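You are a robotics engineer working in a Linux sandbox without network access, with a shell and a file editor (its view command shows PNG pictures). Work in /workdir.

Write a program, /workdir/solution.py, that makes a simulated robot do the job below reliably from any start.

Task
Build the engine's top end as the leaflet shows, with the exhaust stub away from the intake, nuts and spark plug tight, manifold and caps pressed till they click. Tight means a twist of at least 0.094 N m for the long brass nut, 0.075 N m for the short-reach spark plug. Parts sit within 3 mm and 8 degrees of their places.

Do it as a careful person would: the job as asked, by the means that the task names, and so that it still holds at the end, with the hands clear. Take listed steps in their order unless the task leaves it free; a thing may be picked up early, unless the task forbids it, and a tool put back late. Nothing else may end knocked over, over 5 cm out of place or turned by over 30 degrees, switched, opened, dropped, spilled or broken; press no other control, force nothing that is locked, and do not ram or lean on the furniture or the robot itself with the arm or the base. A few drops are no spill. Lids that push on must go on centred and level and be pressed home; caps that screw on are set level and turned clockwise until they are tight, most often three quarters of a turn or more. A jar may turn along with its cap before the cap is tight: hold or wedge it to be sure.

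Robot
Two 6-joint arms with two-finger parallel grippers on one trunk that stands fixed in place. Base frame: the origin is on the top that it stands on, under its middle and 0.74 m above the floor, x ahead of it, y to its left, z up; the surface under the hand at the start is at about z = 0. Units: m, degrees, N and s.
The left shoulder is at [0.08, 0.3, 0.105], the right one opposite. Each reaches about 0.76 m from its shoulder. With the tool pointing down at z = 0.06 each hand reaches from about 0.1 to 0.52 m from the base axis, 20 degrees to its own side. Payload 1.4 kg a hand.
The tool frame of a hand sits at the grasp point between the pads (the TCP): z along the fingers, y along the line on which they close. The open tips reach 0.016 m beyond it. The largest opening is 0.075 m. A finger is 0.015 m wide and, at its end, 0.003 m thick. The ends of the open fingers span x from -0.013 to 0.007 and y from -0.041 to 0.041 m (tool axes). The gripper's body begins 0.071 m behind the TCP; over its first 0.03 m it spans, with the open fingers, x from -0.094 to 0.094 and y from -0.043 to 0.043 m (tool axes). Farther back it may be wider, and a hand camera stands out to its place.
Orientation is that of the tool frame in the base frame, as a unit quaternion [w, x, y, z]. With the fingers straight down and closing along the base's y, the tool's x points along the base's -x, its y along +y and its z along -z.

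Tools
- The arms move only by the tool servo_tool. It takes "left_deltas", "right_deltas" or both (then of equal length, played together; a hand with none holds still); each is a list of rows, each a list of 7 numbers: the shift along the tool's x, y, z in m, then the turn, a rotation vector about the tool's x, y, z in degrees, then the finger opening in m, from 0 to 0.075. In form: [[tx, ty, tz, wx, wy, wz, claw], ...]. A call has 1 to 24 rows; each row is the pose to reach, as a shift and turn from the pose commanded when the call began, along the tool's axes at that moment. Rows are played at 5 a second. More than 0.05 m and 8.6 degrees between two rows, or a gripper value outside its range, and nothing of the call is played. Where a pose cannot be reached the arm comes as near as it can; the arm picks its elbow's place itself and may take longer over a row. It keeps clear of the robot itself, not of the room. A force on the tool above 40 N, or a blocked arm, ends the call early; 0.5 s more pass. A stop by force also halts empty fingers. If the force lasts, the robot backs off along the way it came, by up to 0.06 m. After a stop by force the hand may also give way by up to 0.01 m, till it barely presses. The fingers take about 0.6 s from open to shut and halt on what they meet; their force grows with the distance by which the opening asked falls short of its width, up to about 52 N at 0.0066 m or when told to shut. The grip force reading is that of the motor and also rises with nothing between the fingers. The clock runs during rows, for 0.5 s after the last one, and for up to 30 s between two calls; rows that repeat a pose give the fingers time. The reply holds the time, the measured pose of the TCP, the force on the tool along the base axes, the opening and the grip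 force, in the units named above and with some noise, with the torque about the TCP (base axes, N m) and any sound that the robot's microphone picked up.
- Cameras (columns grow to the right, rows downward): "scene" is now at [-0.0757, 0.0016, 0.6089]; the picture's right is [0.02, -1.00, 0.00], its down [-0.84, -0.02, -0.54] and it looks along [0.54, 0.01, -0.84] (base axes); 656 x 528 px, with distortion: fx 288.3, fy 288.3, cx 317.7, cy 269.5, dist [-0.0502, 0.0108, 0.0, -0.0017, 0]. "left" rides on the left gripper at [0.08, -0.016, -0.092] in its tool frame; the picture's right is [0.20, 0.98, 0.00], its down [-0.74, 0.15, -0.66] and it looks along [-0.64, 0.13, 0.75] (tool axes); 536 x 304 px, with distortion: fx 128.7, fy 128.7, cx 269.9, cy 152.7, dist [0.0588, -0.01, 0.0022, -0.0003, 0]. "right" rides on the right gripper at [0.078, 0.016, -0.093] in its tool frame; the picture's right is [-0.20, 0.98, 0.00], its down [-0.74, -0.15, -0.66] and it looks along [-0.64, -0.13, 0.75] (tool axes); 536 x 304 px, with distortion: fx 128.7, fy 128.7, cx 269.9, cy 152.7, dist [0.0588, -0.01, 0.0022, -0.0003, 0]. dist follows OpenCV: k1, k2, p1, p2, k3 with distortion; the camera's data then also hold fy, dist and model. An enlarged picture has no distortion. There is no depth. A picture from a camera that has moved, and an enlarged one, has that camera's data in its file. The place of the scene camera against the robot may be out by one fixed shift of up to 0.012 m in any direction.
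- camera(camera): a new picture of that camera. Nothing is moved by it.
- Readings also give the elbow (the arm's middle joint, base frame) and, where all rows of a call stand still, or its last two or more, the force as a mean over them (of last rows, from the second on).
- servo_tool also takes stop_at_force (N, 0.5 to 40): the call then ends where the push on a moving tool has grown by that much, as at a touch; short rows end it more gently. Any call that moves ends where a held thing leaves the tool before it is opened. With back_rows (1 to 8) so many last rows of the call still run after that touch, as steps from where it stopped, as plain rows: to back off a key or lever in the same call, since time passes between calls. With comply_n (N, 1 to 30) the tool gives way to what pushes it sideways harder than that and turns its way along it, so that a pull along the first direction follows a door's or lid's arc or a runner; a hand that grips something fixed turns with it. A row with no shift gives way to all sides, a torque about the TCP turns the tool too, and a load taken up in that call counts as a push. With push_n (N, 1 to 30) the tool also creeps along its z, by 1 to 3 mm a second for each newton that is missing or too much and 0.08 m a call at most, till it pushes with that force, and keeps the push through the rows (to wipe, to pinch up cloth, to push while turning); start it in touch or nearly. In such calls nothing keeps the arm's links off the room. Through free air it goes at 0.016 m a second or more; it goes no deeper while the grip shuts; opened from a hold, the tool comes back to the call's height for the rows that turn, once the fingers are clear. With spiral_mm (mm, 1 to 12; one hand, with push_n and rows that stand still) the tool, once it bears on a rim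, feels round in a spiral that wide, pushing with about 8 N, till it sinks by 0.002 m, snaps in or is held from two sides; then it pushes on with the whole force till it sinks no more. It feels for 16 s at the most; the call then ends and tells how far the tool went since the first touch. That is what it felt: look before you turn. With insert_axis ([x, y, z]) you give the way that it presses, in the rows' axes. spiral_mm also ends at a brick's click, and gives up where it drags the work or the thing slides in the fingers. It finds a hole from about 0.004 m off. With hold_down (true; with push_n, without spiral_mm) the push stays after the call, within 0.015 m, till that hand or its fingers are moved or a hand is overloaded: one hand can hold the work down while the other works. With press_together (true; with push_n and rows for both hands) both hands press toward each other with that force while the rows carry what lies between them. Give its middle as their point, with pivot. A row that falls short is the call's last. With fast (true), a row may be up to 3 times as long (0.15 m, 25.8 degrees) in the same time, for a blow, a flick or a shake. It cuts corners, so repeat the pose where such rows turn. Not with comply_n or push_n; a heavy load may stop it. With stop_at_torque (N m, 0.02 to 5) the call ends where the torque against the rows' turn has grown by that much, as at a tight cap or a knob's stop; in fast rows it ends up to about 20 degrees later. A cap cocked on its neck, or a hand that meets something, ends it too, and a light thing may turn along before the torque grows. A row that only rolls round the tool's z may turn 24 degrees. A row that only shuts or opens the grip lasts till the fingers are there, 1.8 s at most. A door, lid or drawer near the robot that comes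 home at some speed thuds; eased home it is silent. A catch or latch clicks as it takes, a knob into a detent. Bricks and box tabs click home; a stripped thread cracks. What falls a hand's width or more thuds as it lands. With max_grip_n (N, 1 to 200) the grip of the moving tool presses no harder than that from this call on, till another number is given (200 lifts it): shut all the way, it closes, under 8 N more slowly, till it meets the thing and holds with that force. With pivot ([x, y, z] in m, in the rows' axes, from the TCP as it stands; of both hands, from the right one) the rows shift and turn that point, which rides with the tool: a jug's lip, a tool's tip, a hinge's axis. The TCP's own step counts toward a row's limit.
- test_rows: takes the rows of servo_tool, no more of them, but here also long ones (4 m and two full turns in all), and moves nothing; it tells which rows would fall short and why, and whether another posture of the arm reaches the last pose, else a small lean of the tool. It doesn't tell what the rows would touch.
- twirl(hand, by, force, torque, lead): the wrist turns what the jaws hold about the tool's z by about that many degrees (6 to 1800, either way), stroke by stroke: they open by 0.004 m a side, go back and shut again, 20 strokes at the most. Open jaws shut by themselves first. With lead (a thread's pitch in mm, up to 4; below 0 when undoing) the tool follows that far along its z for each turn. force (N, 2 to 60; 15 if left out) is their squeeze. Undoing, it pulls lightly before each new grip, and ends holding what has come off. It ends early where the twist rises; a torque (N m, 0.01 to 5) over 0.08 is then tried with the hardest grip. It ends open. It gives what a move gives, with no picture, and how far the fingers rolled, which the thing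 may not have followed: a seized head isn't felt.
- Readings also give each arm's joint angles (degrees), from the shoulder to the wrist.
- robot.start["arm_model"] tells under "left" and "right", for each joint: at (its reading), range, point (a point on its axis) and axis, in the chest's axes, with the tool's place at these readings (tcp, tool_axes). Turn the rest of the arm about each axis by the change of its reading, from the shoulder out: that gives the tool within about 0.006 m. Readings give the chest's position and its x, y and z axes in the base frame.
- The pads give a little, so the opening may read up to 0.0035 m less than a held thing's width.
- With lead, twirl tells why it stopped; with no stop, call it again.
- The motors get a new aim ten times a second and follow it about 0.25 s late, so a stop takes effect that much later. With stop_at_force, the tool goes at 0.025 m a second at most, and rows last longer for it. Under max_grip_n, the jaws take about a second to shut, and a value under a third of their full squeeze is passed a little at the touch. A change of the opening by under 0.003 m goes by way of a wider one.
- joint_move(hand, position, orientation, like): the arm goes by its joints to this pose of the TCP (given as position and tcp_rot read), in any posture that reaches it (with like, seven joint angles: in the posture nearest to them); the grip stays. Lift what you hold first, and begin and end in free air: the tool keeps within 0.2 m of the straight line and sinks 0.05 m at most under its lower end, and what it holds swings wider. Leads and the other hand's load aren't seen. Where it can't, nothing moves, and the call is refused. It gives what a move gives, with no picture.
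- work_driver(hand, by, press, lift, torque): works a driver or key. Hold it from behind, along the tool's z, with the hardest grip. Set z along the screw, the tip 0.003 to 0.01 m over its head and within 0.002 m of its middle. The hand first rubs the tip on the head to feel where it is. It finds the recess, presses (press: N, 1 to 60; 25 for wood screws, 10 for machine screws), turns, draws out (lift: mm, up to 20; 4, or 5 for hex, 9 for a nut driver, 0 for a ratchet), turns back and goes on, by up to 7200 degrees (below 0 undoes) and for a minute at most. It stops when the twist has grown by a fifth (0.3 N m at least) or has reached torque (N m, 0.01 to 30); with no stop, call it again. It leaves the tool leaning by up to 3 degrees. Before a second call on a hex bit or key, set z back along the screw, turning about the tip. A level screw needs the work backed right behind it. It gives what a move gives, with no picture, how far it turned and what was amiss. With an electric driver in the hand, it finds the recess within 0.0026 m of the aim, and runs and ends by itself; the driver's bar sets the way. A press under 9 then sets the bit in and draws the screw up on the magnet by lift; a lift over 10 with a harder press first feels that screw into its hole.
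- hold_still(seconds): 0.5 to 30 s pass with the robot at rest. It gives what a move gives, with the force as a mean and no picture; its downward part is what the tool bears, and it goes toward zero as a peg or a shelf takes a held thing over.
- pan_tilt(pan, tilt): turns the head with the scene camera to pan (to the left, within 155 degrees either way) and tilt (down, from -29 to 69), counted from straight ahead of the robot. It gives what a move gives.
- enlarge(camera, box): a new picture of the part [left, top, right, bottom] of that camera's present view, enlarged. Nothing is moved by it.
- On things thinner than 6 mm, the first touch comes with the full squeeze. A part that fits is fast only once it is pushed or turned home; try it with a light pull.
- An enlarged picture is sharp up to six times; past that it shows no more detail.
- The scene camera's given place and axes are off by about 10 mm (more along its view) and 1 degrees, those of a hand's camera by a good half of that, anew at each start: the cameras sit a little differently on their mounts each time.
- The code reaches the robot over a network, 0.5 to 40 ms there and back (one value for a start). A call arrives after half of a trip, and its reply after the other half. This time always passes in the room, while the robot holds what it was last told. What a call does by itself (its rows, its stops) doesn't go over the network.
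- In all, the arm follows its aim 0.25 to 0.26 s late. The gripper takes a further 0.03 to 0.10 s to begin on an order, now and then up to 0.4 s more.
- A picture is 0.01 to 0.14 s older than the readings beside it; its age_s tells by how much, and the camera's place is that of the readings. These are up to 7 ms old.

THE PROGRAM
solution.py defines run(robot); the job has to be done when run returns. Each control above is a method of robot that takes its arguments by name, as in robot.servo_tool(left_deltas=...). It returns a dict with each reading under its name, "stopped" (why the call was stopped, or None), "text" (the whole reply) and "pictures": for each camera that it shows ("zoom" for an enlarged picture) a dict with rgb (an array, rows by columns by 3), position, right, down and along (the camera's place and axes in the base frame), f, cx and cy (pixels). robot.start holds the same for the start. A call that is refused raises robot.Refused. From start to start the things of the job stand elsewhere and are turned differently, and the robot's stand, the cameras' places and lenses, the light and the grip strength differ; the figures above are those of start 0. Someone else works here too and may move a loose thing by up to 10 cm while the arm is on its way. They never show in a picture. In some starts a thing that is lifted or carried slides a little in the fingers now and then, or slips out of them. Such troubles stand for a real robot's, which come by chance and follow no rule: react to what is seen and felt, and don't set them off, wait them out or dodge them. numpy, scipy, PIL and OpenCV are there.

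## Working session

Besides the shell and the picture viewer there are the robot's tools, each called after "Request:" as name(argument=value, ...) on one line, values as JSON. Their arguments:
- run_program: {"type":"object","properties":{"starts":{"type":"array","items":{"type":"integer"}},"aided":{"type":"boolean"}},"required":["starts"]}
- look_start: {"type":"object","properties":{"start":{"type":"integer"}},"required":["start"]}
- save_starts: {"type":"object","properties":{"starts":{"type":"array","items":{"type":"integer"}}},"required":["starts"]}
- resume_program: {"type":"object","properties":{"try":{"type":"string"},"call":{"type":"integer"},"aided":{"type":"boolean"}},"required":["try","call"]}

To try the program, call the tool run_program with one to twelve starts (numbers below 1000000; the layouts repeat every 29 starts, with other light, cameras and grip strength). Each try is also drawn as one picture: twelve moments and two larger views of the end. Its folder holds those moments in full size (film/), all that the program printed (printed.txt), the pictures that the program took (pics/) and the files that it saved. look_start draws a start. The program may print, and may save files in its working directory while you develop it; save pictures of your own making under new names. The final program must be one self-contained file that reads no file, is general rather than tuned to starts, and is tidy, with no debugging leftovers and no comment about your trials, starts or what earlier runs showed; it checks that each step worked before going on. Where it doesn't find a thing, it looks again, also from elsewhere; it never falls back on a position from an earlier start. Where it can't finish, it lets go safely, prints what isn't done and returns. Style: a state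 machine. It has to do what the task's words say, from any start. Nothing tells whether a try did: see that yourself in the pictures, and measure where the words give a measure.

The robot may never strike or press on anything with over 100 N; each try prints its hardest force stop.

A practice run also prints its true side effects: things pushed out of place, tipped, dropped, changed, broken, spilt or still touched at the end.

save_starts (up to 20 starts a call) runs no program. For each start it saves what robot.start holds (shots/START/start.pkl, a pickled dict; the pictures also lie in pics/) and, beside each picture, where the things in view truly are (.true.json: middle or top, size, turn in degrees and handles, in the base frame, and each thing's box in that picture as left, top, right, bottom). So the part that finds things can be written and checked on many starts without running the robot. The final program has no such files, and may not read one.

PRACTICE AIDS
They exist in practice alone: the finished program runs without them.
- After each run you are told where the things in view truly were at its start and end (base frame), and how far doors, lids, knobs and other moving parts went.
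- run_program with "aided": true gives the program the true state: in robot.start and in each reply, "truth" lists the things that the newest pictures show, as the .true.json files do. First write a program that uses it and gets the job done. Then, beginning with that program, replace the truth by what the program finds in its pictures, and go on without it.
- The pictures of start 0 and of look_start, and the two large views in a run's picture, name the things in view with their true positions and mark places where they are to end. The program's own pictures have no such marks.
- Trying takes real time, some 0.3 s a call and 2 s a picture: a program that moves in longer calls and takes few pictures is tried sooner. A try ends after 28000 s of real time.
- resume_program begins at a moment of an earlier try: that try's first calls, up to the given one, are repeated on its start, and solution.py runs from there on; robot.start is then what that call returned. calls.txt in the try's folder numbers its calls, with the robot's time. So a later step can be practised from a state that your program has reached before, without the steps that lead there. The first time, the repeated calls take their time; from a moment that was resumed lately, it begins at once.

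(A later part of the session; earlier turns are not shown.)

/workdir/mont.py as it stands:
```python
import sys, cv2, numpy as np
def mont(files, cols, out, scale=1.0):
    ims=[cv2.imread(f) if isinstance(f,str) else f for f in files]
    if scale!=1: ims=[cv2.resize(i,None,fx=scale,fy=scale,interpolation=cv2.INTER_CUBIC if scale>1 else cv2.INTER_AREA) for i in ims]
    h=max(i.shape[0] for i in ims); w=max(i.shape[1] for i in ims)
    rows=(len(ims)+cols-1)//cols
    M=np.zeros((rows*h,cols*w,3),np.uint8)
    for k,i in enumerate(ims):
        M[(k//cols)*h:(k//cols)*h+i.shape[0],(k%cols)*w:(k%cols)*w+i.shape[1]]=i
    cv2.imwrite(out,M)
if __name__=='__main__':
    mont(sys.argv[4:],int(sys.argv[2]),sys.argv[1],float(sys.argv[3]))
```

```bash
cd /workdir && cat src/j_handling.py src/k_builder.py dev/header.py dev/cfg.py build.py ed.py n.sh mk.py
```

```text
# ---------------------------------------------------------------- handling a part

UP = np.array([0.0, 0.0, 1.0])


def zoom_for(kind):
    return min(520.0, 12000 / kind.radius)


def refind(arm, part):
    """Looks at a loose part from close by and corrects its pose. Tells whether it is there."""
    world, kind = arm.world, part.kind
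    view = arm.look(part.middle, min(380.0, 1.2 * zoom_for(kind)))
    anchor(world, view, arm.camera_pose)
    yaws = (0, -10, 10, -20, 20, 30) if kind.period or abs(part.T[2, 2]) < 0.99 else (0,)
    guesses = [about(part.T, kind.middle)(np.r_[np.zeros(5), yaw]) for yaw in yaws]
    rocking = 5 if kind.height < 2 else 0.3 if abs(part.T[2, 2]) > 0.99 else 3
    score, T = follow(view, kind, guesses, (4, 4, 1.2, rocking, rocking, 12), world.bodies(but=part), 18, UP)
    note("refind", kind.name, score, gap(part.T, T), "z", T[2, 3])  #D
    mark_part(view, kind, T)  #D
    if score > FAINT:
        part.T, part.score = T, score
    return score > FAINT


def inspect(arm):
    """Measures how the held part sits in the fingers."""
    rig, world, kind = arm.rig, arm.world, arm.held.kind
    view = arm.look(apply(arm.tool @ arm.grip, kind.middle) - (0, 0, 8), zoom_for(kind))
    anchor(world, view, arm.camera_pose)
    T = arm.tool @ arm.grip
    spread = spread_in(arm.tool, (2, 0.25, 2, 0.4, 4, 0.4))
    guesses = [about(T, kind.middle)(np.r_[0, 0, 0, tilt * arm.tool[:3, 1]]) for tilt in (0, -8, 8, -18, 18)]
    score, T = follow(view, kind, guesses, spread, world.bodies(), 8, view.T[:3, 2])
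    note("inspect", score, gap(arm.grip, inv(arm.tool) @ T))  #D
    far = rig.scene(rig.scene_pixel(apply(T, kind.middle) - (0, 0, 20)), 2200)
    anchor(world, far, rig.head_pose)
    view.T = arm.camera_pose()
    score, T = match([view, far], kind, T, spread, world.bodies())
    note("both", score, gap(arm.grip, inv(arm.tool) @ T))  #D
    mark_part(view, kind, T)  #D
    mark_part(far, kind, T)  #D
    if score < FAINT:
        raise Setback("the part doesn't show in the fingers")
    arm.grip = inv(arm.tool) @ T


class Fitter:
    """Moves a held part along the upright line through its seat."""

    def __init__(self, arm, step, placing):
        self.arm, self.step, self.seat, self.release = arm, step, placing.seat, placing.release
        self.aside = np.zeros(2)

    def tool(self, height, aside=(0, 0), yaw=0.0):
        return shift(*(self.aside + aside), height) @ self.seat @ turn(2, yaw) @ inv(self.arm.grip)

    @property
    def offset(self):
        """Where the part is against its seat."""
        return gap(self.seat, self.arm.tool @ self.arm.grip)

    def stir(self, height, radius, rows=20):
        """Readings that feel round in a widening spiral."""
        shares = np.arange(1, rows + 1) / rows
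        angles = 0.95 * np.arange(rows)
        return [self.arm.told(self.tool(height, radius * share ** 0.7 * np.array([math.cos(angle), math.sin(angle)])))
                for share, angle in zip(shares, angles)]

    def enter(self, radius):
        """Lowers the part onto its guide, and feels round where it lands beside that."""
        arm, entry = self.arm, self.step.entry
        arm.settle(self.tool(entry + 2.5), 0.7, 1.5, 3)
        arm.move(self.tool(entry - 4), 2.5)
        note("peck", self.offset, "sunk", entry - self.offset[2])  #D
        if self.offset[2] > entry - 3.5:
            arm.play(self.stir(entry - 3.5, radius) + [arm.told(self.tool(entry - depth)) for depth in (5, 7)])
            note("stir", self.offset, "sunk", entry - self.offset[2])  #D
        if self.offset[2] < entry - 3.5:
            self.aside = self.offset[:2]
            return True
        arm.move(self.tool(entry + 7))
        return False

    def lower(self):
        """Slides the part down to where it is let go, and shakes it where it sticks."""
        goal = self.release - (0 if self.release else 3)
        stuck = 0
        while self.offset[2] > self.release + 1.5:
            before = self.offset[2]
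            height = max(goal, before - 14)
            if stuck:
                ring = circle(min(1.0 + stuck, 5), 0, 6)[:, :2]
                self.arm.play([self.arm.told(self.tool(max(goal, before - 6), aside)) for aside in (*ring, *ring, (0, 0))])
            else:
                self.arm.move(self.tool(height), 6)
            note("lower", stuck, self.offset)  #D
            stuck = 0 if self.offset[2] < before - 3 else stuck + 1
            if stuck > 6:
                return False
        return True


# ---------------------------------------------------------------- the state machine

class State(enum.Enum):
    WAKE = "wake"
    SURVEY = "survey"
    CHOOSE = "choose"
    APPROACH = "approach"
    TAKE = "take"
    OFFER = "offer"
    INSERT = "insert"
    SCREW = "screw"
    PRESS = "press"
    RELEASE = "release"
    CHECK = "check"
    DONE = "done"


class Builder:
    """Each state is the method of that name. It does one thing and returns the state to go on with."""

    def __init__(self, robot):
        self.world = World()
        self.rig = Rig(robot, self.world)
        self.todo = list(STEPS)
        self.arm = self.part = self.grasp = self.fitter = None
        self.shunned = []

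    @property
    def step(self):
        return self.todo[0]

    def work(self, state):
        while state is not State.DONE:
            snapshot(self, state)  #D
            state = getattr(self, state.value)()

    def wake(self):
        rig = self.rig
        for arm in rig.arms:
            arm.play(arm.rows([READY], 45))
            find_mount(arm)
            arm.play(arm.rows([PARKED], 45))
        rig.call("pan_tilt", pan=0, tilt=64)
        rig.lenses["scene"] = View(rig.call("camera", camera="scene")["pictures"]["scene"])
        find_bench(rig)
        find_leaflet(rig)
        return State.SURVEY

    def survey(self):
        world, views = self.world, scene_tiles(self.rig)
        for view in views:
            anchor(world, view, self.rig.head_pose)
        for view in views:
            view.T = self.rig.head_pose()
        for kind in KINDS:
            solids = world.solids()
            solids = solids[solids[:, 7] > 35]
            wanted = sum(step.kind is kind for step in STEPS) - len(world.loose(kind))
            found = sightings(world, views, kind, (0,), lambda spots, margin: beside(solids, spots).min(0) > -margin, wanted)
            world.parts += found
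            for part in found:  #D
                note("found", kind.name, part.score, part.middle, yaw_of(part.T), tilt_of(part.T))  #D
        for arm in self.rig.arms:
            find_arm(arm)
        return State.CHOOSE

    def choose(self):
        if not self.todo:
            for arm in self.rig.arms:
                arm.park()
            return State.DONE
        self.part = max(self.world.loose(self.step.kind), key=lambda part: part.score)
        cost, self.grasp = Planner(self.world, self.rig.arms, self.step, self.part, self.shunned).direct(self.part.T)
        self.arm = self.grasp.arm
        note("plan", cost, self.arm.hand, self.grasp.azimuth, self.grasp.lean, self.grasp.opening, self.grasp.overlap)  #D
        return State.APPROACH

    def approach(self):
        arm = self.arm
        for other in self.rig.arms:
            if other is not arm:
                other.park()
        arm.travel(arm.told(self.grasp.over(HOVER)), claw=self.grasp.opening)
        if not refind(arm, self.part):
            raise Setback("the part isn't where it was")
        cost, self.grasp = Planner(self.world, [arm], self.step, self.part, self.shunned).direct(self.part.T)
        note("plan", cost, self.arm.hand, self.grasp.azimuth, self.grasp.lean, self.grasp.opening, self.grasp.overlap)  #D
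        if norm(gap(arm.tool, self.grasp.over(HOVER))) > 25:
            return State.APPROACH
        return State.TAKE

    def take(self):
        arm, grasp, part = self.arm, self.grasp, self.part
        arm.claw = grasp.opening
        arm.settle(grasp.over(5), 1.0, 3.0, 3)
        arm.settle(grasp.tool, 0.8, 0.9, 4, 10)
        arm.jaws(0, max_grip_n=part.kind.squeeze)
        nominal = inv(grasp_pose(grasp.hold, grasp.azimuth, grasp.lean))
        note("closed", arm.opening, gap(nominal, inv(arm.tool) @ grasp.T))  #D
        if not -4.5 < arm.opening - grasp.hold[0] < 2.5:
            raise Setback("the fingers missed the part")
        self.world.parts.remove(part)
        arm.held, arm.grip = part, nudged(nominal, gap(nominal, inv(arm.tool) @ grasp.T) * (1, 0, 1, 0, 1, 0))
        arm.move(grasp.over(HOVER), 8)
        return State.OFFER

    def offer(self):
        arm, step = self.arm, self.step
        placing = Placing(arm, step, arm.grip, self.grasp.hold[0], self.world.solids())
        note("placing", placing.cost, yaw_of(placing.seat), placing.release)  #D
        self.fitter = Fitter(arm, step, placing)
        arm.travel(arm.told(self.fitter.tool(step.entry + Placing.ABOVE)))
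        anchor(self.world, arm.look(step.seat[:3, 3] * (1, 1, 0.7), 220), arm.camera_pose)
        return State.INSERT

    def insert(self):
        for radius in (3.0, 3.5, 4.5):
            inspect(self.arm)
            if self.fitter.enter(radius):
                break
        else:
            raise Setback("the part doesn't find its guide")
        if self.step.finish != "lay":
            return State(self.step.finish)
        if not self.fitter.lower():
            note("STUCK")  #D
        return State.RELEASE

    def press(self):
        arm, F = self.arm, self.fitter
        for force in (4, 8, 12, 16, 20, 25, 30):
            q = arm.bearing(F.tool(F.offset[2] - 2), force)
            arm.play(arm.rows([q], 6, 2))
            note("press", force, F.offset, np.array(self.rig.readings[arm.hand + "_contact_force"]))
        arm.play(arm.rows([arm.told(F.tool(F.offset[2]))], 10, 4))
        return State.RELEASE

    def release(self):
        arm, part = self.arm, self.part
        part.T = arm.tool @ arm.grip
        arm.jaws(self.grasp.hold[0] + 7, max_grip_n=200)
        arm.held = None
        note("released", gap(self.fitter.seat, part.T))  #D
        self.world.parts.append(part)
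        arm.move(self.fitter.tool(self.step.entry + Placing.ABOVE), 15)
        return State.CHECK

    def check(self):
        arm, part, seat = self.arm, self.part, self.fitter.seat
        part.T = seat
        view = arm.look(part.middle, 1.2 * zoom_for(part.kind))
        anchor(self.world, view, arm.camera_pose)
        score, T = match([view], part.kind, seat, (0.4, 0.4, 3, 1, 1, 1), self.world.bodies(but=part), 10)
        note("check", part.kind.name, score, gap(seat, T))  #D
        mark_part(view, part.kind, T)  #D
        part.seat = self.todo.pop(0)
        return State.CHOOSE


def run(robot):
    Builder(robot).work(State.WAKE)
import os
os.environ['OMP_NUM_THREADS'] = '1'; os.environ['OPENBLAS_NUM_THREADS'] = '1'
import pickle, time, re, traceback, io
import numpy as np, cv2
class DEV:
    n = 0; t = 0.0; marks = 0; cpu = time.process_time(); wall = time.time(); truth = None
    m = re.search(r'start(\d+)', os.getcwd()); start = int(m.group(1)) if m else -1
    out = None
def _fmt(a):
    if isinstance(a, np.ndarray) or isinstance(a, (list, tuple)) and len(a) and isinstance(a[0], (float, np.floating)):
        return '[' + ' '.join('%.1f' % x if abs(x) >= 10 else '%.2f' % x for x in np.ravel(a)) + ']'
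    return '%.2f' % a if isinstance(a, (float, np.floating)) else str(a)
def note(*a, file='notes.txt'):
    line = '%d %.0fs ' % (DEV.n, DEV.t) + ' '.join(map(_fmt, a))
    if DEV.out: return DEV.out(line)
    with open(file, 'a') as f: f.write(line + '\n')
KNOWN = ('time', 'left_', 'right_', 'chest', 'head', 'left joints allow', 'right joints allow')
def called(name, args, r):
    DEV.n += 1; DEV.marks = 0; DEV.t = r.get('time', DEV.t)
    if r.get('pictures'): DEV.truth = r.get('truth')
    h = 'left' if 'left_deltas' in args else 'right'
    if 'time' in r:
        extra = [l for l in r['text'].split('\n') if not l.startswith(KNOWN)]
        keys = {k: v for k, v in r.items() if not k.startswith(KNOWN + ('text', 'pictures', 'truth')) and v}
        note(name, h, len(args.get(h + '_deltas', [])), {k: v for k, v in args.items() if 'deltas' not in k}, 1000 * np.array(r[h + '_position']), 'F', np.array(r[h + '_contact_force']),
             'M', np.array(r[h + '_ft_torque']), 'w', 1000 * r[h + '_grip_width'], r[h + '_grasp_force'], 'wall %d cpu %d' % (time.time() - DEV.wall, time.process_time() - DEV.cpu), file='log.txt')
        if extra or keys: note('!!', extra, keys)
def mark(view, points, tag=''):
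    if DEV.out: return
    k = 2
    if getattr(view, '_im', None) is None:
        view._im = cv2.resize(view.rgb[:, :, ::-1], None, fx=k, fy=k, interpolation=cv2.INTER_CUBIC); view._k = 0
    col = [(0, 255, 0), (0, 0, 255), (255, 0, 255), (255, 255, 0)][view._k % 4]; view._k += 1
    for u, v in (view.project(points) + 0.5) * k - 0.5:
        if 0 <= u < k * view.width - 1 and 0 <= v < k * view.height - 1: view._im[int(v):int(v) + 2, int(u):int(u) + 2] = col
    cv2.putText(view._im, str(view.number), (4, 22), 0, 0.8, (255, 255, 255), 2)
    os.makedirs('/workdir/marks/' + os.path.basename(os.getcwd()), exist_ok=True)
    cv2.imwrite('/workdir/marks/%s/%04d.jpg' % (os.path.basename(os.getcwd()), view.number), view._im, [1, 90])
TRUE = {'dowel': 'hollow', 'nut': 'long', 'washer': 'thick', 'base gasket': 'green', 'head gasket': 'copper', 'cylinder': 'finned', 'head': 'cylinder', 'suppressor cap': 'orange', 'reed valve': 'reed', 'spark plug': 'short', 'manifold': 'intake', 'red cap': 'red'}
def mark_part(view, kind, T):
    ts = [(apply(DEV.world.base, 1000 * np.array(t['centre'])) - apply(T, kind.middle), t) for t in DEV.truth or [] if t['name'].startswith(TRUE[kind.name])]
    if ts:
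        d, t = min(ts, key=lambda e: norm(e[0])); note('   truth-est', d, 'z', t['foot_top_z'], 'tilt', t['tilt'], 'yaw', t['yaw'])
    mark(view, apply(T, outline(kind.shape, T, view.eye, [b for b in view.near if b[0] is not kind.shape], most=260)[0]))
def _names():
    g = globals(); d = {k: v for k, v in g.items() if isinstance(v, (Kind, Shape)) or isinstance(v, type) and v.__module__ == Kind.__module__}
    d.update({'step%d' % i: s for i, s in enumerate(STEPS)}); return d
def snapshot(builder, state):
    DEV.world = builder.world
    note('==', state.name, builder.todo[0].kind.name if builder.todo else '')
    ids = {id(v): k for k, v in _names().items()}; ids[id(builder.rig.robot)] = 'robot'
    class P(pickle.Pickler):
        def persistent_id(self, o): return 'none' if isinstance(o, np.ndarray) and o.nbytes > 400000 else ids.get(id(o))
    d = '/workdir/marks/' + os.path.basename(os.getcwd()); os.makedirs(d, exist_ok=True)
    with open('%s/%04d_%s.pkl' % (d, DEV.n, state.name), 'wb') as f: P(f).dump((builder, state.name, DEV.n))
def restore(robot, run, n, state=''):
    import glob
    names = _names(); names['robot'] = robot; names['none'] = None
    class U(pickle.Unpickler):
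        def persistent_load(self, k): return names[k]
    builder, state, DEV.n = U(open(sorted(glob.glob('/workdir/marks/%s/%04d_%s*.pkl' % (run, n, state)), key=os.path.getmtime)[0], 'rb')).load()
    return builder, State[state]
def touch(b):
    for arm, P in zip(b.rig.arms, ((-3, 235, 9), (-50, -320, 9))):
        for lean, w in ((0, 20), (25, 20), (-25, 20), (0, 60)):
            arm.travel(arm.told(facing(arm, np.array(P, float), 0, 70, lean)), claw=w)
            T = facing(arm, np.array(P, float), 0, 0, lean); T = shift(z=9 - apply(T, hand_skin(w))[:, 2].min()) @ T
            arm.settle(shift(z=6) @ T); anchor(b.world, arm.look(P, 220), arm.camera_pose)
            for d in (0, -3, -6):
                arm.move(shift(z=d) @ T, 3); note('touch', arm.hand, lean, w, d, apply(arm.tool, hand_skin(w))[:, 2].min() - 9)
            v = arm.look(P, 220); anchor(b.world, v, arm.camera_pose); note('seen', apply(arm.tool, hand_skin(w))[:, 2].min() - 9)
            mark(v, apply(arm.tool, outline(fingers(w), arm.tool, v.eye)[0]))
            v = b.rig.scene(b.rig.scene_pixel(P), 2200); mark(v, apply(arm.tool, outline(fingers(w), arm.tool, v.eye)[0]))
        arm.park()
def run(robot):
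    b = Builder(robot)
    b.todo = STEPS[:10] if DEV.start < 29 else STEPS[16:] if DEV.start < 58 else []
    try:
        b.work(State.WAKE)
        if DEV.start >= 58: touch(b)
    except Exception: note(traceback.format_exc()); print(traceback.format_exc()[-300:])
"""python3 build.py [cfg.py]  -> dev solution.py ;  python3 build.py final -> clean solution.py"""
import glob, sys
body = ''.join(open(f).read() for f in sorted(glob.glob('/workdir/src/*.py')))
if sys.argv[1:2] == ['final']:
    text = ''.join(l for l in body.splitlines(True) if not l.rstrip().endswith('#D'))
else:
    text = open('/workdir/dev/header.py').read() + body + ''.join('\n' + open(f).read() for f in sys.argv[1:])
compile(text, 'solution.py', 'exec')
open('/workdir/solution.py', 'w').write(text)
print(len(text.splitlines()), 'lines')
import glob
def path(p): return glob.glob('/workdir/src/'+p+'*.py')[0] if len(p)==1 else '/workdir/'+p
def sub(p,*pairs):
    p=path(p); s=open(p).read()
    for a,b in pairs:
        assert s.count(a)==1,(p,a,s.count(a)); s=s.replace(a,b)
    open(p,'w').write(s)
def cut(p,start,end,new):
    p=path(p); s=open(p).read(); assert s.count(start)==1,(start,s.count(start))
    a=s.index(start); b=len(s) if end is None else s.index(end,a+1)
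    open(p,'w').write(s[:a]+new+s[b:])
#!/bin/bash
# n.sh run_start [from] [to] [exclude regex]
d=$(ls -d /workdir/runs/${1%%_*}_start${1##*_})
awk -v a=${2:-0} -v b=${3:-999999} '!($1+0<a || $1+0>b) || $2 !~ /s$/' $d/notes.txt | grep -v "joints allow" | grep -vE "${4:-settled|anchor|truth-est|locate}" | cut -c1-170
import sys,glob
from mont import mont
run,cols,scale=sys.argv[1:4]; a,b=run.split('_')
mont([f'/workdir/marks/{a}_start{b}/{int(n):04d}.jpg' for n in sys.argv[4:]],int(cols),'/workdir/tmp/a.png',float(scale))
```

View /workdir/start0/pics/000_scene.png

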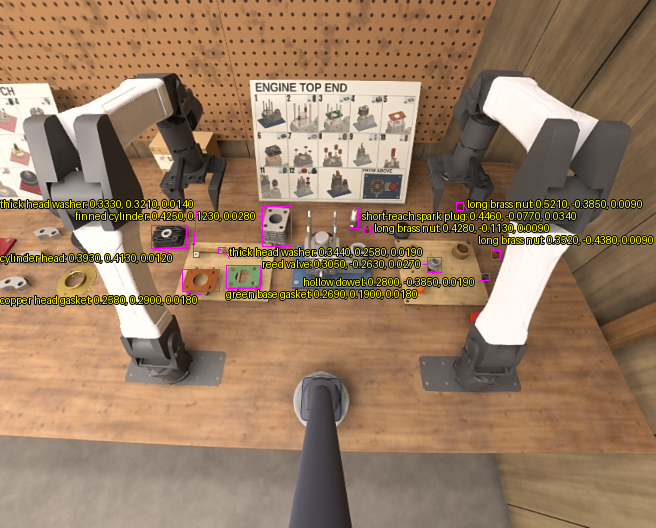

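```bash
cd /workdir && ./n.sh 011_0 43 ; ls marks/011_start0/*.jpg | xargs -n1 basename | tr '\n' ' '; ls runs/011_start0
```

```text
44 49s refind dowel 0.67 [-0.73 -0.00 -0.63 -0.17 -0.04 -10.3] z -0.63
44 49s plan 1.56 right 285 20 23.70 9.98
44 49s == TAKE dowel
52 56s closed 8.10 [-0.57 -0.14 -1.36 0.28 -0.02 0.31]
53 57s == OFFER dowel
53 57s placing 0.85 -0.00 0.00
55 60s == INSERT dowel
56 60s inspect 0.51 [-0.48 0.10 -1.09 -0.03 -1.35 -0.01]
57 60s both 0.51 [-1.04 -0.01 -0.16 -0.21 -0.53 -0.08]
61 64s peck [0.61 -0.16 93.3 -0.27 -0.19 0.07] sunk 5.24
62 65s lower 0 [0.51 0.07 79.4 -0.25 -0.27 0.09]
63 66s lower 0 [0.42 0.04 65.6 -0.47 0.09 0.08]
64 67s lower 0 [0.45 -0.10 49.7 -0.63 0.33 0.15]
65 68s lower 0 [0.88 -0.01 33.0 -0.58 0.25 0.15]
66 70s lower 0 [0.90 -0.09 18.5 -0.48 0.08 0.16]
67 71s lower 0 [0.94 0.18 4.91 -0.32 -0.24 0.11]
68 72s lower 0 [0.77 0.01 -0.50 -0.24 -0.37 0.11]
68 72s == RELEASE dowel
69 73s released [0.77 0.01 -0.50 -0.24 -0.37 0.11]
70 75s == CHECK dowel
71 75s check dowel 0.50 [0.45 -0.32 1.52 0.17 -1.00 0.01]
71 75s == CHOOSE dowel
71 75s plan 1.34 right 330 20 23.70 9.73
71 75s == APPROACH dowel
73 79s refind dowel 0.63 [-4.25 3.31 0.53 -0.04 0.02 -3.07] z 0.53
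73 79s plan 1.31 right 330 20 23.70 10.00
73 79s == TAKE dowel
80 84s closed 8.10 [0.07 -0.94 2.06 0.23 0.52 -0.05]
81 86s == OFFER dowel
81 86s placing 1.11 -150.00 0.00
84 93s == INSERT dowel
85 93s inspect 0.69 [1.86 -0.40 -3.97 0.22 1.45 0.08]
86 93s both 0.69 [2.13 -0.44 -4.37 0.45 1.42 0.15]
89 96s peck [1.21 -0.38 94.4 -0.32 -0.10 -0.02] sunk 4.10
90 97s lower 0 [2.18 0.29 93.1 1.54 -0.99 -0.01]
91 100s lower 1 [5.94 -1.81 86.3 -0.15 -0.73 -0.43]
92 102s lower 0 [5.55 -1.55 69.9 -0.62 -0.58 -0.37]
93 103s lower 0 [5.16 -1.53 54.7 -0.65 -0.69 -0.38]
94 104s lower 0 [5.50 -1.35 39.5 -0.55 -0.73 -0.37]
95 105s lower 0 [5.62 -1.70 25.6 -0.54 -0.73 -0.37]
96 106s lower 0 [5.54 -1.69 13.1 -0.37 -0.82 -0.33]
97 108s lower 0 [5.49 -1.68 2.01 -0.08 -0.93 -0.30]
98 108s lower 0 [5.51 -1.87 -0.07 -0.09 -1.02 -0.27]
98 108s == RELEASE dowel
99 110s released [5.51 -1.87 -0.07 -0.09 -1.02 -0.27]
100 112s == CHECK dowel
101 112s check dowel 0.19 [-0.33 -0.14 4.53 -0.26 -0.39 -0.03]
101 112s == CHOOSE base gasket
101 112s plan 2.88 left 180 -20 72 5.99
101 112s == APPROACH base gasket
105 122s refind base gasket 0.78 [-0.36 0.62 0.42 0.10 0.06 0.02] z 17.92
105 122s plan 2.87 left 180 -20 72 5.96
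105 122s == TAKE base gasket
112 128s closed 56.90 [0.51 0.81 -0.78 -0.07 -0.06 0.08]
113 130s == OFFER base gasket
113 130s placing 2.54 90.00 32.00
115 134s == INSERT base gasket
116 134s inspect 0.68 [-0.10 -0.01 -0.23 -0.24 0.32 0.26]
117 134s both 0.64 [-0.04 -0.07 -0.28 -0.46 0.33 0.38]
121 138s peck [1.42 0.16 89.0 0.56 0.17 0.04] sunk 5.01
122 139s lower 0 [1.59 -0.08 73.9 0.61 0.25 0.11]
123 140s lower 0 [1.68 -0.13 59.5 0.69 0.33 0.10]
124 141s lower 0 [1.90 -0.24 44.8 0.69 0.37 0.22]
125 142s lower 0 [1.51 0.39 31.7 0.60 0.29 0.22]
125 142s == RELEASE base gasket
126 143s released [1.51 0.39 31.7 0.60 0.29 0.22]
127 145s == CHECK base gasket
128 145s check base gasket 0.49 [-0.21 0.35 1.07 -0.42 0.45 -0.18]
128 145s == CHOOSE cylinder
128 145s plan 3.19 right 0 -40 72 19.91
128 145s == APPROACH cylinder
131 153s refind cylinder 0.81 [0.64 -0.63 -0.46 -0.23 -0.18 -0.02] z -0.46
131 153s plan 3.21 right 0 -40 72 19.99
131 153s == TAKE cylinder
137 158s closed 57.80 [-1.54 0.66 -0.11 -0.08 -0.47 0.29]
138 160s == OFFER cylinder
138 160s placing 1.40 90.00 0.00
140 165s == INSERT cylinder
141 165s inspect 0.69 [-0.18 0.05 -0.16 -0.07 0.03 0.12]
142 165s both 0.66 [-0.22 -0.10 -0.07 0.16 0.09 0.08]
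146 169s peck [-2.12 -2.91 79.3 -2.68 1.78 -0.51] sunk 13.67
147 170s lower 0 [-2.14 -2.84 75.6 -0.37 -0.58 -0.55]
148 171s lower 0 [-2.39 -2.27 75.4 -0.10 -0.81 -0.54]
149 174s lower 1 [-1.97 -3.30 61.8 -2.17 1.03 -0.31]
150 175s lower 0 [-1.58 -3.28 38.0 -2.39 1.30 -0.41]
151 177s lower 0 [-0.09 -2.14 19.1 -1.80 0.56 -0.40]
152 178s lower 0 [-1.70 -0.12 17.3 0.02 -0.40 -0.13]
153 181s lower 1 [-0.95 -0.63 17.9 -0.14 -0.05 -0.36]
154 184s lower 2 [-1.12 -0.36 17.9 -0.09 -0.14 -0.31]
155 188s lower 3 [-1.12 -0.49 17.8 -0.06 0.04 -0.33]
156 191s lower 4 [-1.15 -0.44 17.7 0.09 0.05 -0.33]
157 194s lower 5 [-1.09 -0.42 17.7 0.09 0.20 -0.28]
158 197s lower 6 [-1.09 -0.50 17.6 0.01 0.07 -0.16]
158 197s STUCK
158 197s == RELEASE cylinder
159 198s released [-1.09 -0.50 17.6 0.01 0.07 -0.16]
160 200s == CHECK cylinder
161 200s check cylinder 0.31 [-0.82 0.16 1.42 0.61 1.52 0.26]
161 200s == CHOOSE head gasket
161 200s plan 1.09 left 180 -20 72 5.77
161 200s == APPROACH head gasket
164 208s refind head gasket 0.78 [0.27 0.35 -0.82 -0.09 0.09 0.11] z 17.37
164 208s plan 1.09 left 180 -20 72 5.82
164 208s == TAKE head gasket
170 213s closed 56.90 [0.84 0.44 -0.90 -0.09 -0.23 -0.09]
171 215s == OFFER head gasket
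171 215s placing 0.51 90.00 0.00
173 218s == INSERT head gasket
174 218s inspect 0.75 [0.10 0.11 0.28 0.10 0.23 0.09]
175 218s both 0.70 [0.30 0.07 -0.02 0.10 0.33 0.02]
179 222s peck [0.33 1.47 32.5 0.65 0.65 -0.09] sunk 4.54
180 223s lower 0 [0.63 1.28 23.3 -0.07 -0.02 -0.10]
181 224s lower 0 [0.60 1.33 22.4 -1.02 -0.89 -0.11]
182 227s lower 1 [-0.04 0.39 22.9 -0.42 -0.32 -0.06]
183 230s lower 2 [0.89 1.69 23.3 -0.51 -0.07 -0.07]
184 233s lower 3 [0.54 0.68 23.5 -0.33 -0.25 0.05]
185 236s lower 4 [1.21 1.23 23.3 -0.28 -0.30 -0.01]
186 239s lower 5 [0.73 0.90 23.1 -0.46 -0.44 0.12]
187 242s lower 6 [0.46 0.54 23.1 -0.29 -0.46 0.05]
187 242s STUCK
187 242s == RELEASE head gasket
188 244s released [0.46 0.54 23.1 -0.29 -0.46 0.05]
189 245s == CHECK head gasket
190 245s check head gasket 0.30 [-1.03 0.20 0.26 -0.37 1.20 0.12]
190 245s == CHOOSE head
190 245s plan 4.92 left 0 -20 65 2.48
190 245s == APPROACH head
193 252s refind head 0.74 [-2.75 0.34 -0.56 0.11 0.12 -0.23] z -0.56
193 252s plan 5.07 left 0 -20 65 2.47
193 252s == TAKE head
199 258s closed 57.60 [1.51 0.02 3.33 0.02 -0.16 0.03]
200 259s == OFFER head
200 259s placing 1.28 -90.00 0.00
203 266s == INSERT head
204 266s inspect 0.68 [0.37 0.09 -0.00 -0.17 -0.29 -0.07]
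205 266s both 0.64 [0.56 0.11 -0.32 -0.20 -0.13 -0.05]
209 269s peck [-0.78 0.16 30.2 1.16 0.79 0.04] sunk 5.81
210 271s lower 0 [-0.96 0.29 19.6 0.32 0.09 0.01]
211 272s lower 0 [-1.22 0.13 19.8 -0.75 -0.81 0.17]
212 275s lower 1 [-2.27 -0.41 19.4 0.45 0.11 -0.08]
213 278s lower 2 [-1.62 -0.04 19.4 0.20 -0.11 0.11]
214 281s lower 3 [-1.75 -0.04 19.8 0.11 -0.15 0.32]
215 284s lower 4 [-0.82 0.43 19.2 0.17 -0.37 0.40]
216 288s lower 5 [-0.80 0.27 19.0 0.51 -0.23 0.30]
217 291s lower 6 [-1.53 0.20 19.5 0.20 -0.40 0.33]
217 291s STUCK
217 291s == RELEASE head
218 292s released [-1.53 0.20 19.5 0.20 -0.40 0.33]
219 293s == CHECK head
220 293s check head 0.24 [0.08 0.17 -0.17 0.20 0.82 -0.90]
220 293s == CHOOSE washer
220 293s plan 2.18 left 0 -20 29 2.70
220 293s == APPROACH washer
222 298s refind washer 0.48 [-0.38 -0.34 0.69 0.02 -0.08 -2.73] z 9.69
222 298s plan 1.91 left 0 -20 29 3.39
222 298s == TAKE washer
227 303s closed 0.00 [2.79 0.27 4.68 -0.20 0.33 0.08]
227 303s Traceback (most recent call last):
  File "solution.py", line 1843, in run
    b.work(State.WAKE)
    ~~~~~~^^^^^^^^^^^^
  File "solution.py", line 1699, in work
    state = getattr(self, state.value)()
  File "solution.py", line 1765, in take
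    raise Setback("the fingers missed the part")
<run_path>.Setback: the fingers missed the part

0019.jpg 0020.jpg 0021.jpg 0022.jpg 0023.jpg 0024.jpg 0025.jpg 0026.jpg 0027.jpg 0028.jpg 0029.jpg 0030.jpg 0031.jpg 0032.jpg 0034.jpg 0036.jpg 0039.jpg 0041.jpg 0044.jpg 0055.jpg 0056.jpg 0057.jpg 0071.jpg 0073.jpg 0084.jpg 0085.jpg 0086.jpg 0101.jpg 0105.jpg 0115.jpg 0116.jpg 0117.jpg 0128.jpg 0131.jpg 0140.jpg 0141.jpg 0142.jpg 0161.jpg 0164.jpg 0173.jpg 0174.jpg 0175.jpg 0190.jpg 0193.jpg 0203.jpg 0204.jpg 0205.jpg 0220.jpg 0222.jpg calls.txt
film
film.png
log.txt
notes.txt
pics
printed.txt
solution.py
```

```bash
cd /workdir && python3 mk.py 011_0 2 0.75 73 85 86 101 128 161
```

```text
(no output)
```

View /workdir/tmp/a.png

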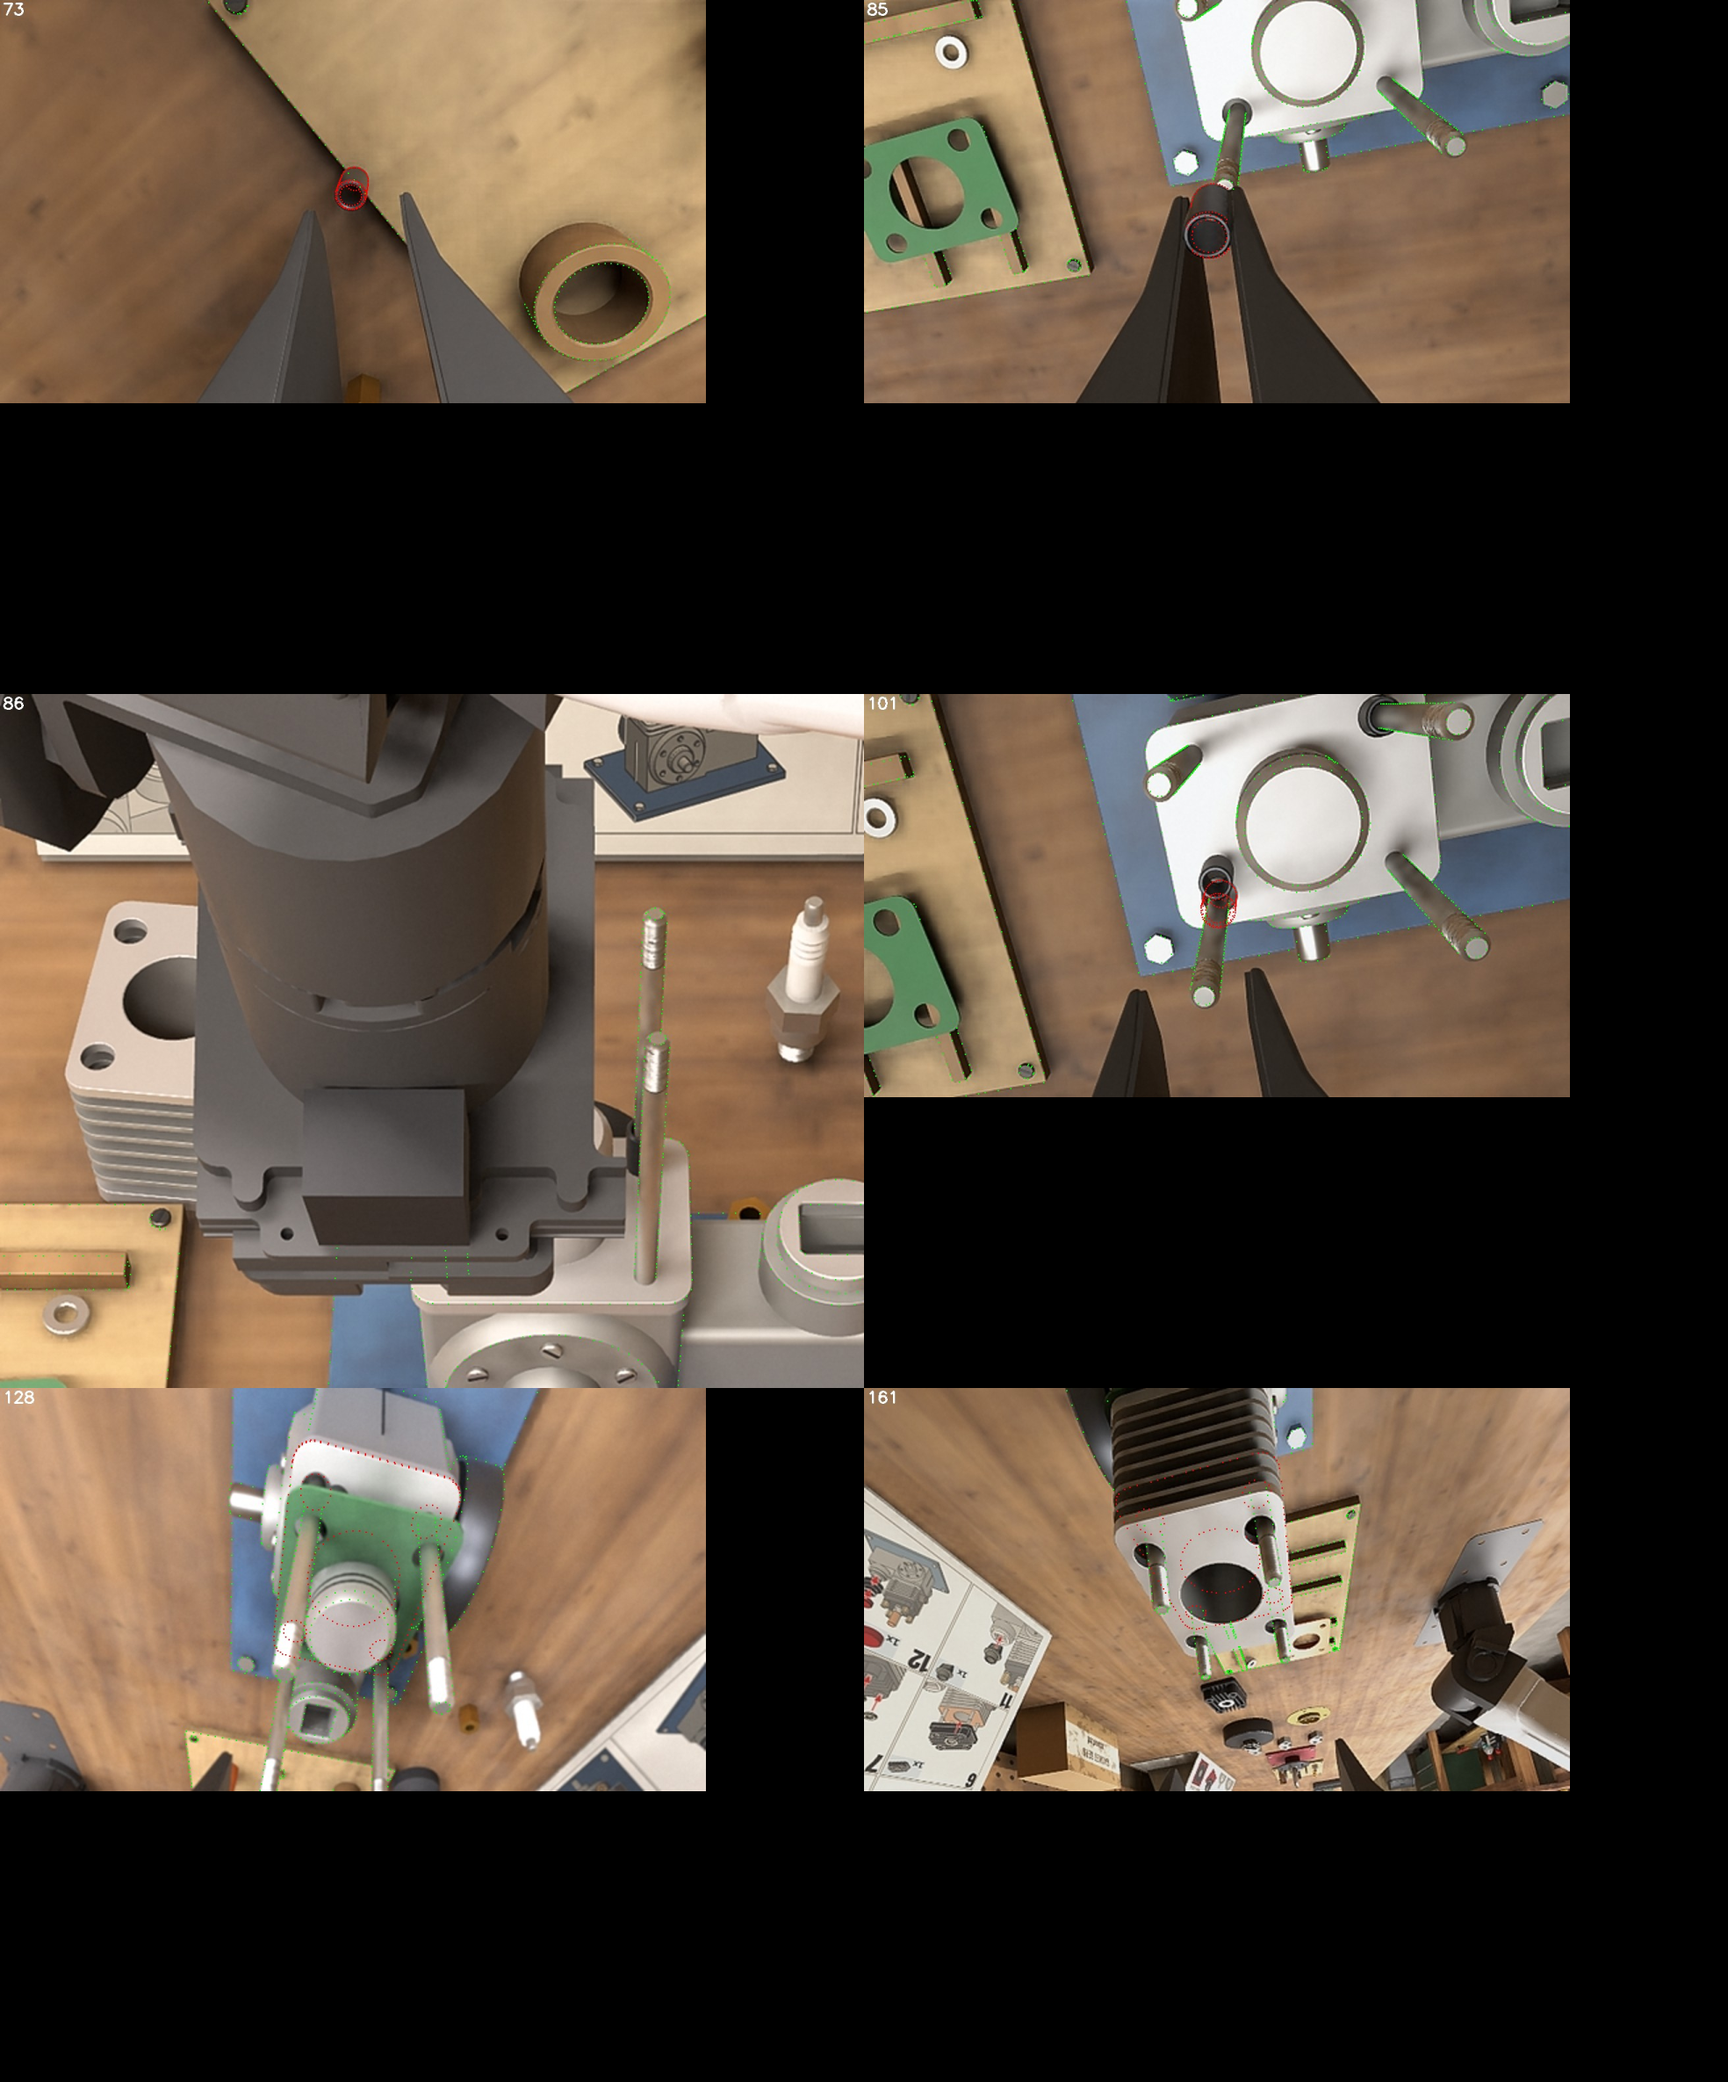

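```bash
cd /workdir && for s in 0 29 58; do tail -n 1 runs/011_start$s/log.txt | cut -c1-30,100-; done; for d in runs/006_start{0,4,17}; do tail -n 2 $d/calls.txt | cut -c1-100; ls -l --time-style=full-iso $d | awk '{print $7,$9}' | tr '\n' ' '; echo; done; sed -n 43,60p runs/011_start0/log.txt | cut -c1-200; nproc; uptime; cat mont.py
```

```text
227 303s servo_tool left 2 {'m0.06] w 0.00 40.30 wall 760 cpu 21
127 150s servo_tool right 14 {0.10 wall 262 cpu 17
107 101s servo_tool right 12 {0.00 0.00 wall 163 cpu 14
76 69.6 s enlarge
77 71.3 s servo_tool
  00:00:00.000000000 calls.txt 03:37:02.969420445 film 00:00:00.000000000 film.png 03:36:53.353420877 log.pkl 03:36:51.850023185 pics 03:34:44.057548846 printed.txt 03:34:43.559088590 solution.py 
76 70.7 s enlarge
77 72.6 s servo_tool
  00:00:00.000000000 calls.txt 03:37:03.261420432 film 00:00:00.000000000 film.png 03:36:53.506711893 log.pkl 03:36:51.695045268 pics 03:34:43.304805176 printed.txt 03:34:42.764707145 solution.py 
70 59.8 s enlarge
71 61.5 s servo_tool
  00:00:00.000000000 calls.txt 03:37:37.441418897 film 00:00:00.000000000 film.png 03:37:30.205720037 log.pkl 03:37:29.181430668 pics 03:35:46.089387924 printed.txt 03:35:45.535350948 solution.py 
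74 80s servo_tool right 1 {} [281.4 -392.4 39.5] F [5.50 -0.80 -0.50] M [0.05 0.07 -0.02] w 24.10 0.10 wall 137 cpu 16
75 80s servo_tool right 1 {} [280.6 -393.4 37.2] F [0.40 -0.70 0.40] M [-0.01 0.02 0.00] w 24.10 0.10 wall 138 cpu 16
76 81s servo_tool right 2 {} [281.4 -394.1 24.5] F [1.00 0.50 3.50] M [0.00 -0.11 0.00] w 24.10 0.20 wall 138 cpu 16
77 82s servo_tool right 1 {} [281.2 -394.4 24.5] F [-0.50 2.10 3.60] M [-0.05 -0.07 -0.04] w 24.10 0.40 wall 139 cpu 16
78 83s servo_tool right 1 {} [281.4 -394.0 24.4] F [3.10 -0.50 4.90] M [-0.01 0.02 0.01] w 24.10 0.70 wall 140 cpu 16
79 83s servo_tool right 1 {} [281.5 -393.6 24.5] F [3.60 -1.60 5.10] M [0.08 0.02 -0.04] w 24.10 0.00 wall 141 cpu 16
80 84s servo_tool right 2 {'max_grip_n': 200} [281.8 -392.6 24.3] F [2.00 0.20 3.70] M [0.04 0.01 0.00] w 8.10 52.10 wall 142 cpu 16
81 86s servo_tool right 4 {} [280.5 -392.0 40.8] F [-0.70 -0.50 -1.70] M [0.01 -0.02 -0.01] w 8.10 51.70 wall 145 cpu 16
82 91s servo_tool right 24 {} [342.5 -32.3 224.3] F [-3.70 -6.30 -5.00] M [0.05 -0.01 0.02] w 8.10 52.60 wall 152 cpu 16
83 93s servo_tool right 8 {} [280.5 41.2 216.0] F [-1.70 -3.40 -4.70] M [0.07 -0.07 -0.10] w 8.10 51.30 wall 155 cpu 16
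87 94s servo_tool right 1 {} [281.0 41.1 210.3] F [-3.30 -6.00 -4.00] M [0.08 0.00 -0.06] w 8.10 52.20 wall 160 cpu 16
88 95s servo_tool right 1 {} [282.7 40.4 210.3] F [0.40 0.30 1.10] M [-0.03 -0.03 -0.06] w 8.10 52.10 wall 161 cpu 16
89 96s servo_tool right 3 {} [283.5 40.5 202.5] F [0.90 3.20 3.70] M [-0.07 0.07 -0.02] w 8.10 52.10 wall 163 cpu 16
90 97s servo_tool right 3 {} [284.2 40.4 201.8] F [-1.40 1.60 6.30] M [-0.08 0.17 -0.03] w 8.10 52.60 wall 164 cpu 16
91 100s servo_tool right 13 {} [286.5 40.0 194.0] F [-0.40 -0.60 -0.70] M [0.00 -0.11 -0.02] w 8.10 52.10 wall 170 cpu 16
92 102s servo_tool right 4 {} [286.0 40.7 178.2] F [1.00 1.60 3.50] M [-0.12 0.02 0.02] w 8.10 52.00 wall 172 cpu 16
93 103s servo_tool right 4 {} [285.3 41.0 163.1] F [2.00 1.90 1.10] M [-0.04 -0.01 0.01] w 8.10 52.10 wall 174 cpu 16
94 104s servo_tool right 3 {} [285.4 41.4 147.9] F [0.70 2.90 1.10] M [-0.04 -0.03 0.01] w 8.10 52.10 wall 177 cpu 16
2
 04:35:37 up  1:21,  0 users,  load average: 0.13, 0.04, 0.06
import sys, cv2, numpy as np
def mont(files, cols, out, scale=1.0):
    ims=[cv2.imread(f) if isinstance(f,str) else f for f in files]
    if scale!=1: ims=[cv2.resize(i,None,fx=scale,fy=scale,interpolation=cv2.INTER_CUBIC if scale>1 else cv2.INTER_AREA) for i in ims]
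    h=max(i.shape[0] for i in ims); w=max(i.shape[1] for i in ims)
    rows=(len(ims)+cols-1)//cols
    M=np.zeros((rows*h,cols*w,3),np.uint8)
    for k,i in enumerate(ims):
        M[(k//cols)*h:(k//cols)*h+i.shape[0],(k%cols)*w:(k%cols)*w+i.shape[1]]=i
    cv2.imwrite(out,M)
if __name__=='__main__':
    mont(sys.argv[4:],int(sys.argv[2]),sys.argv[1],float(sys.argv[3]))
```

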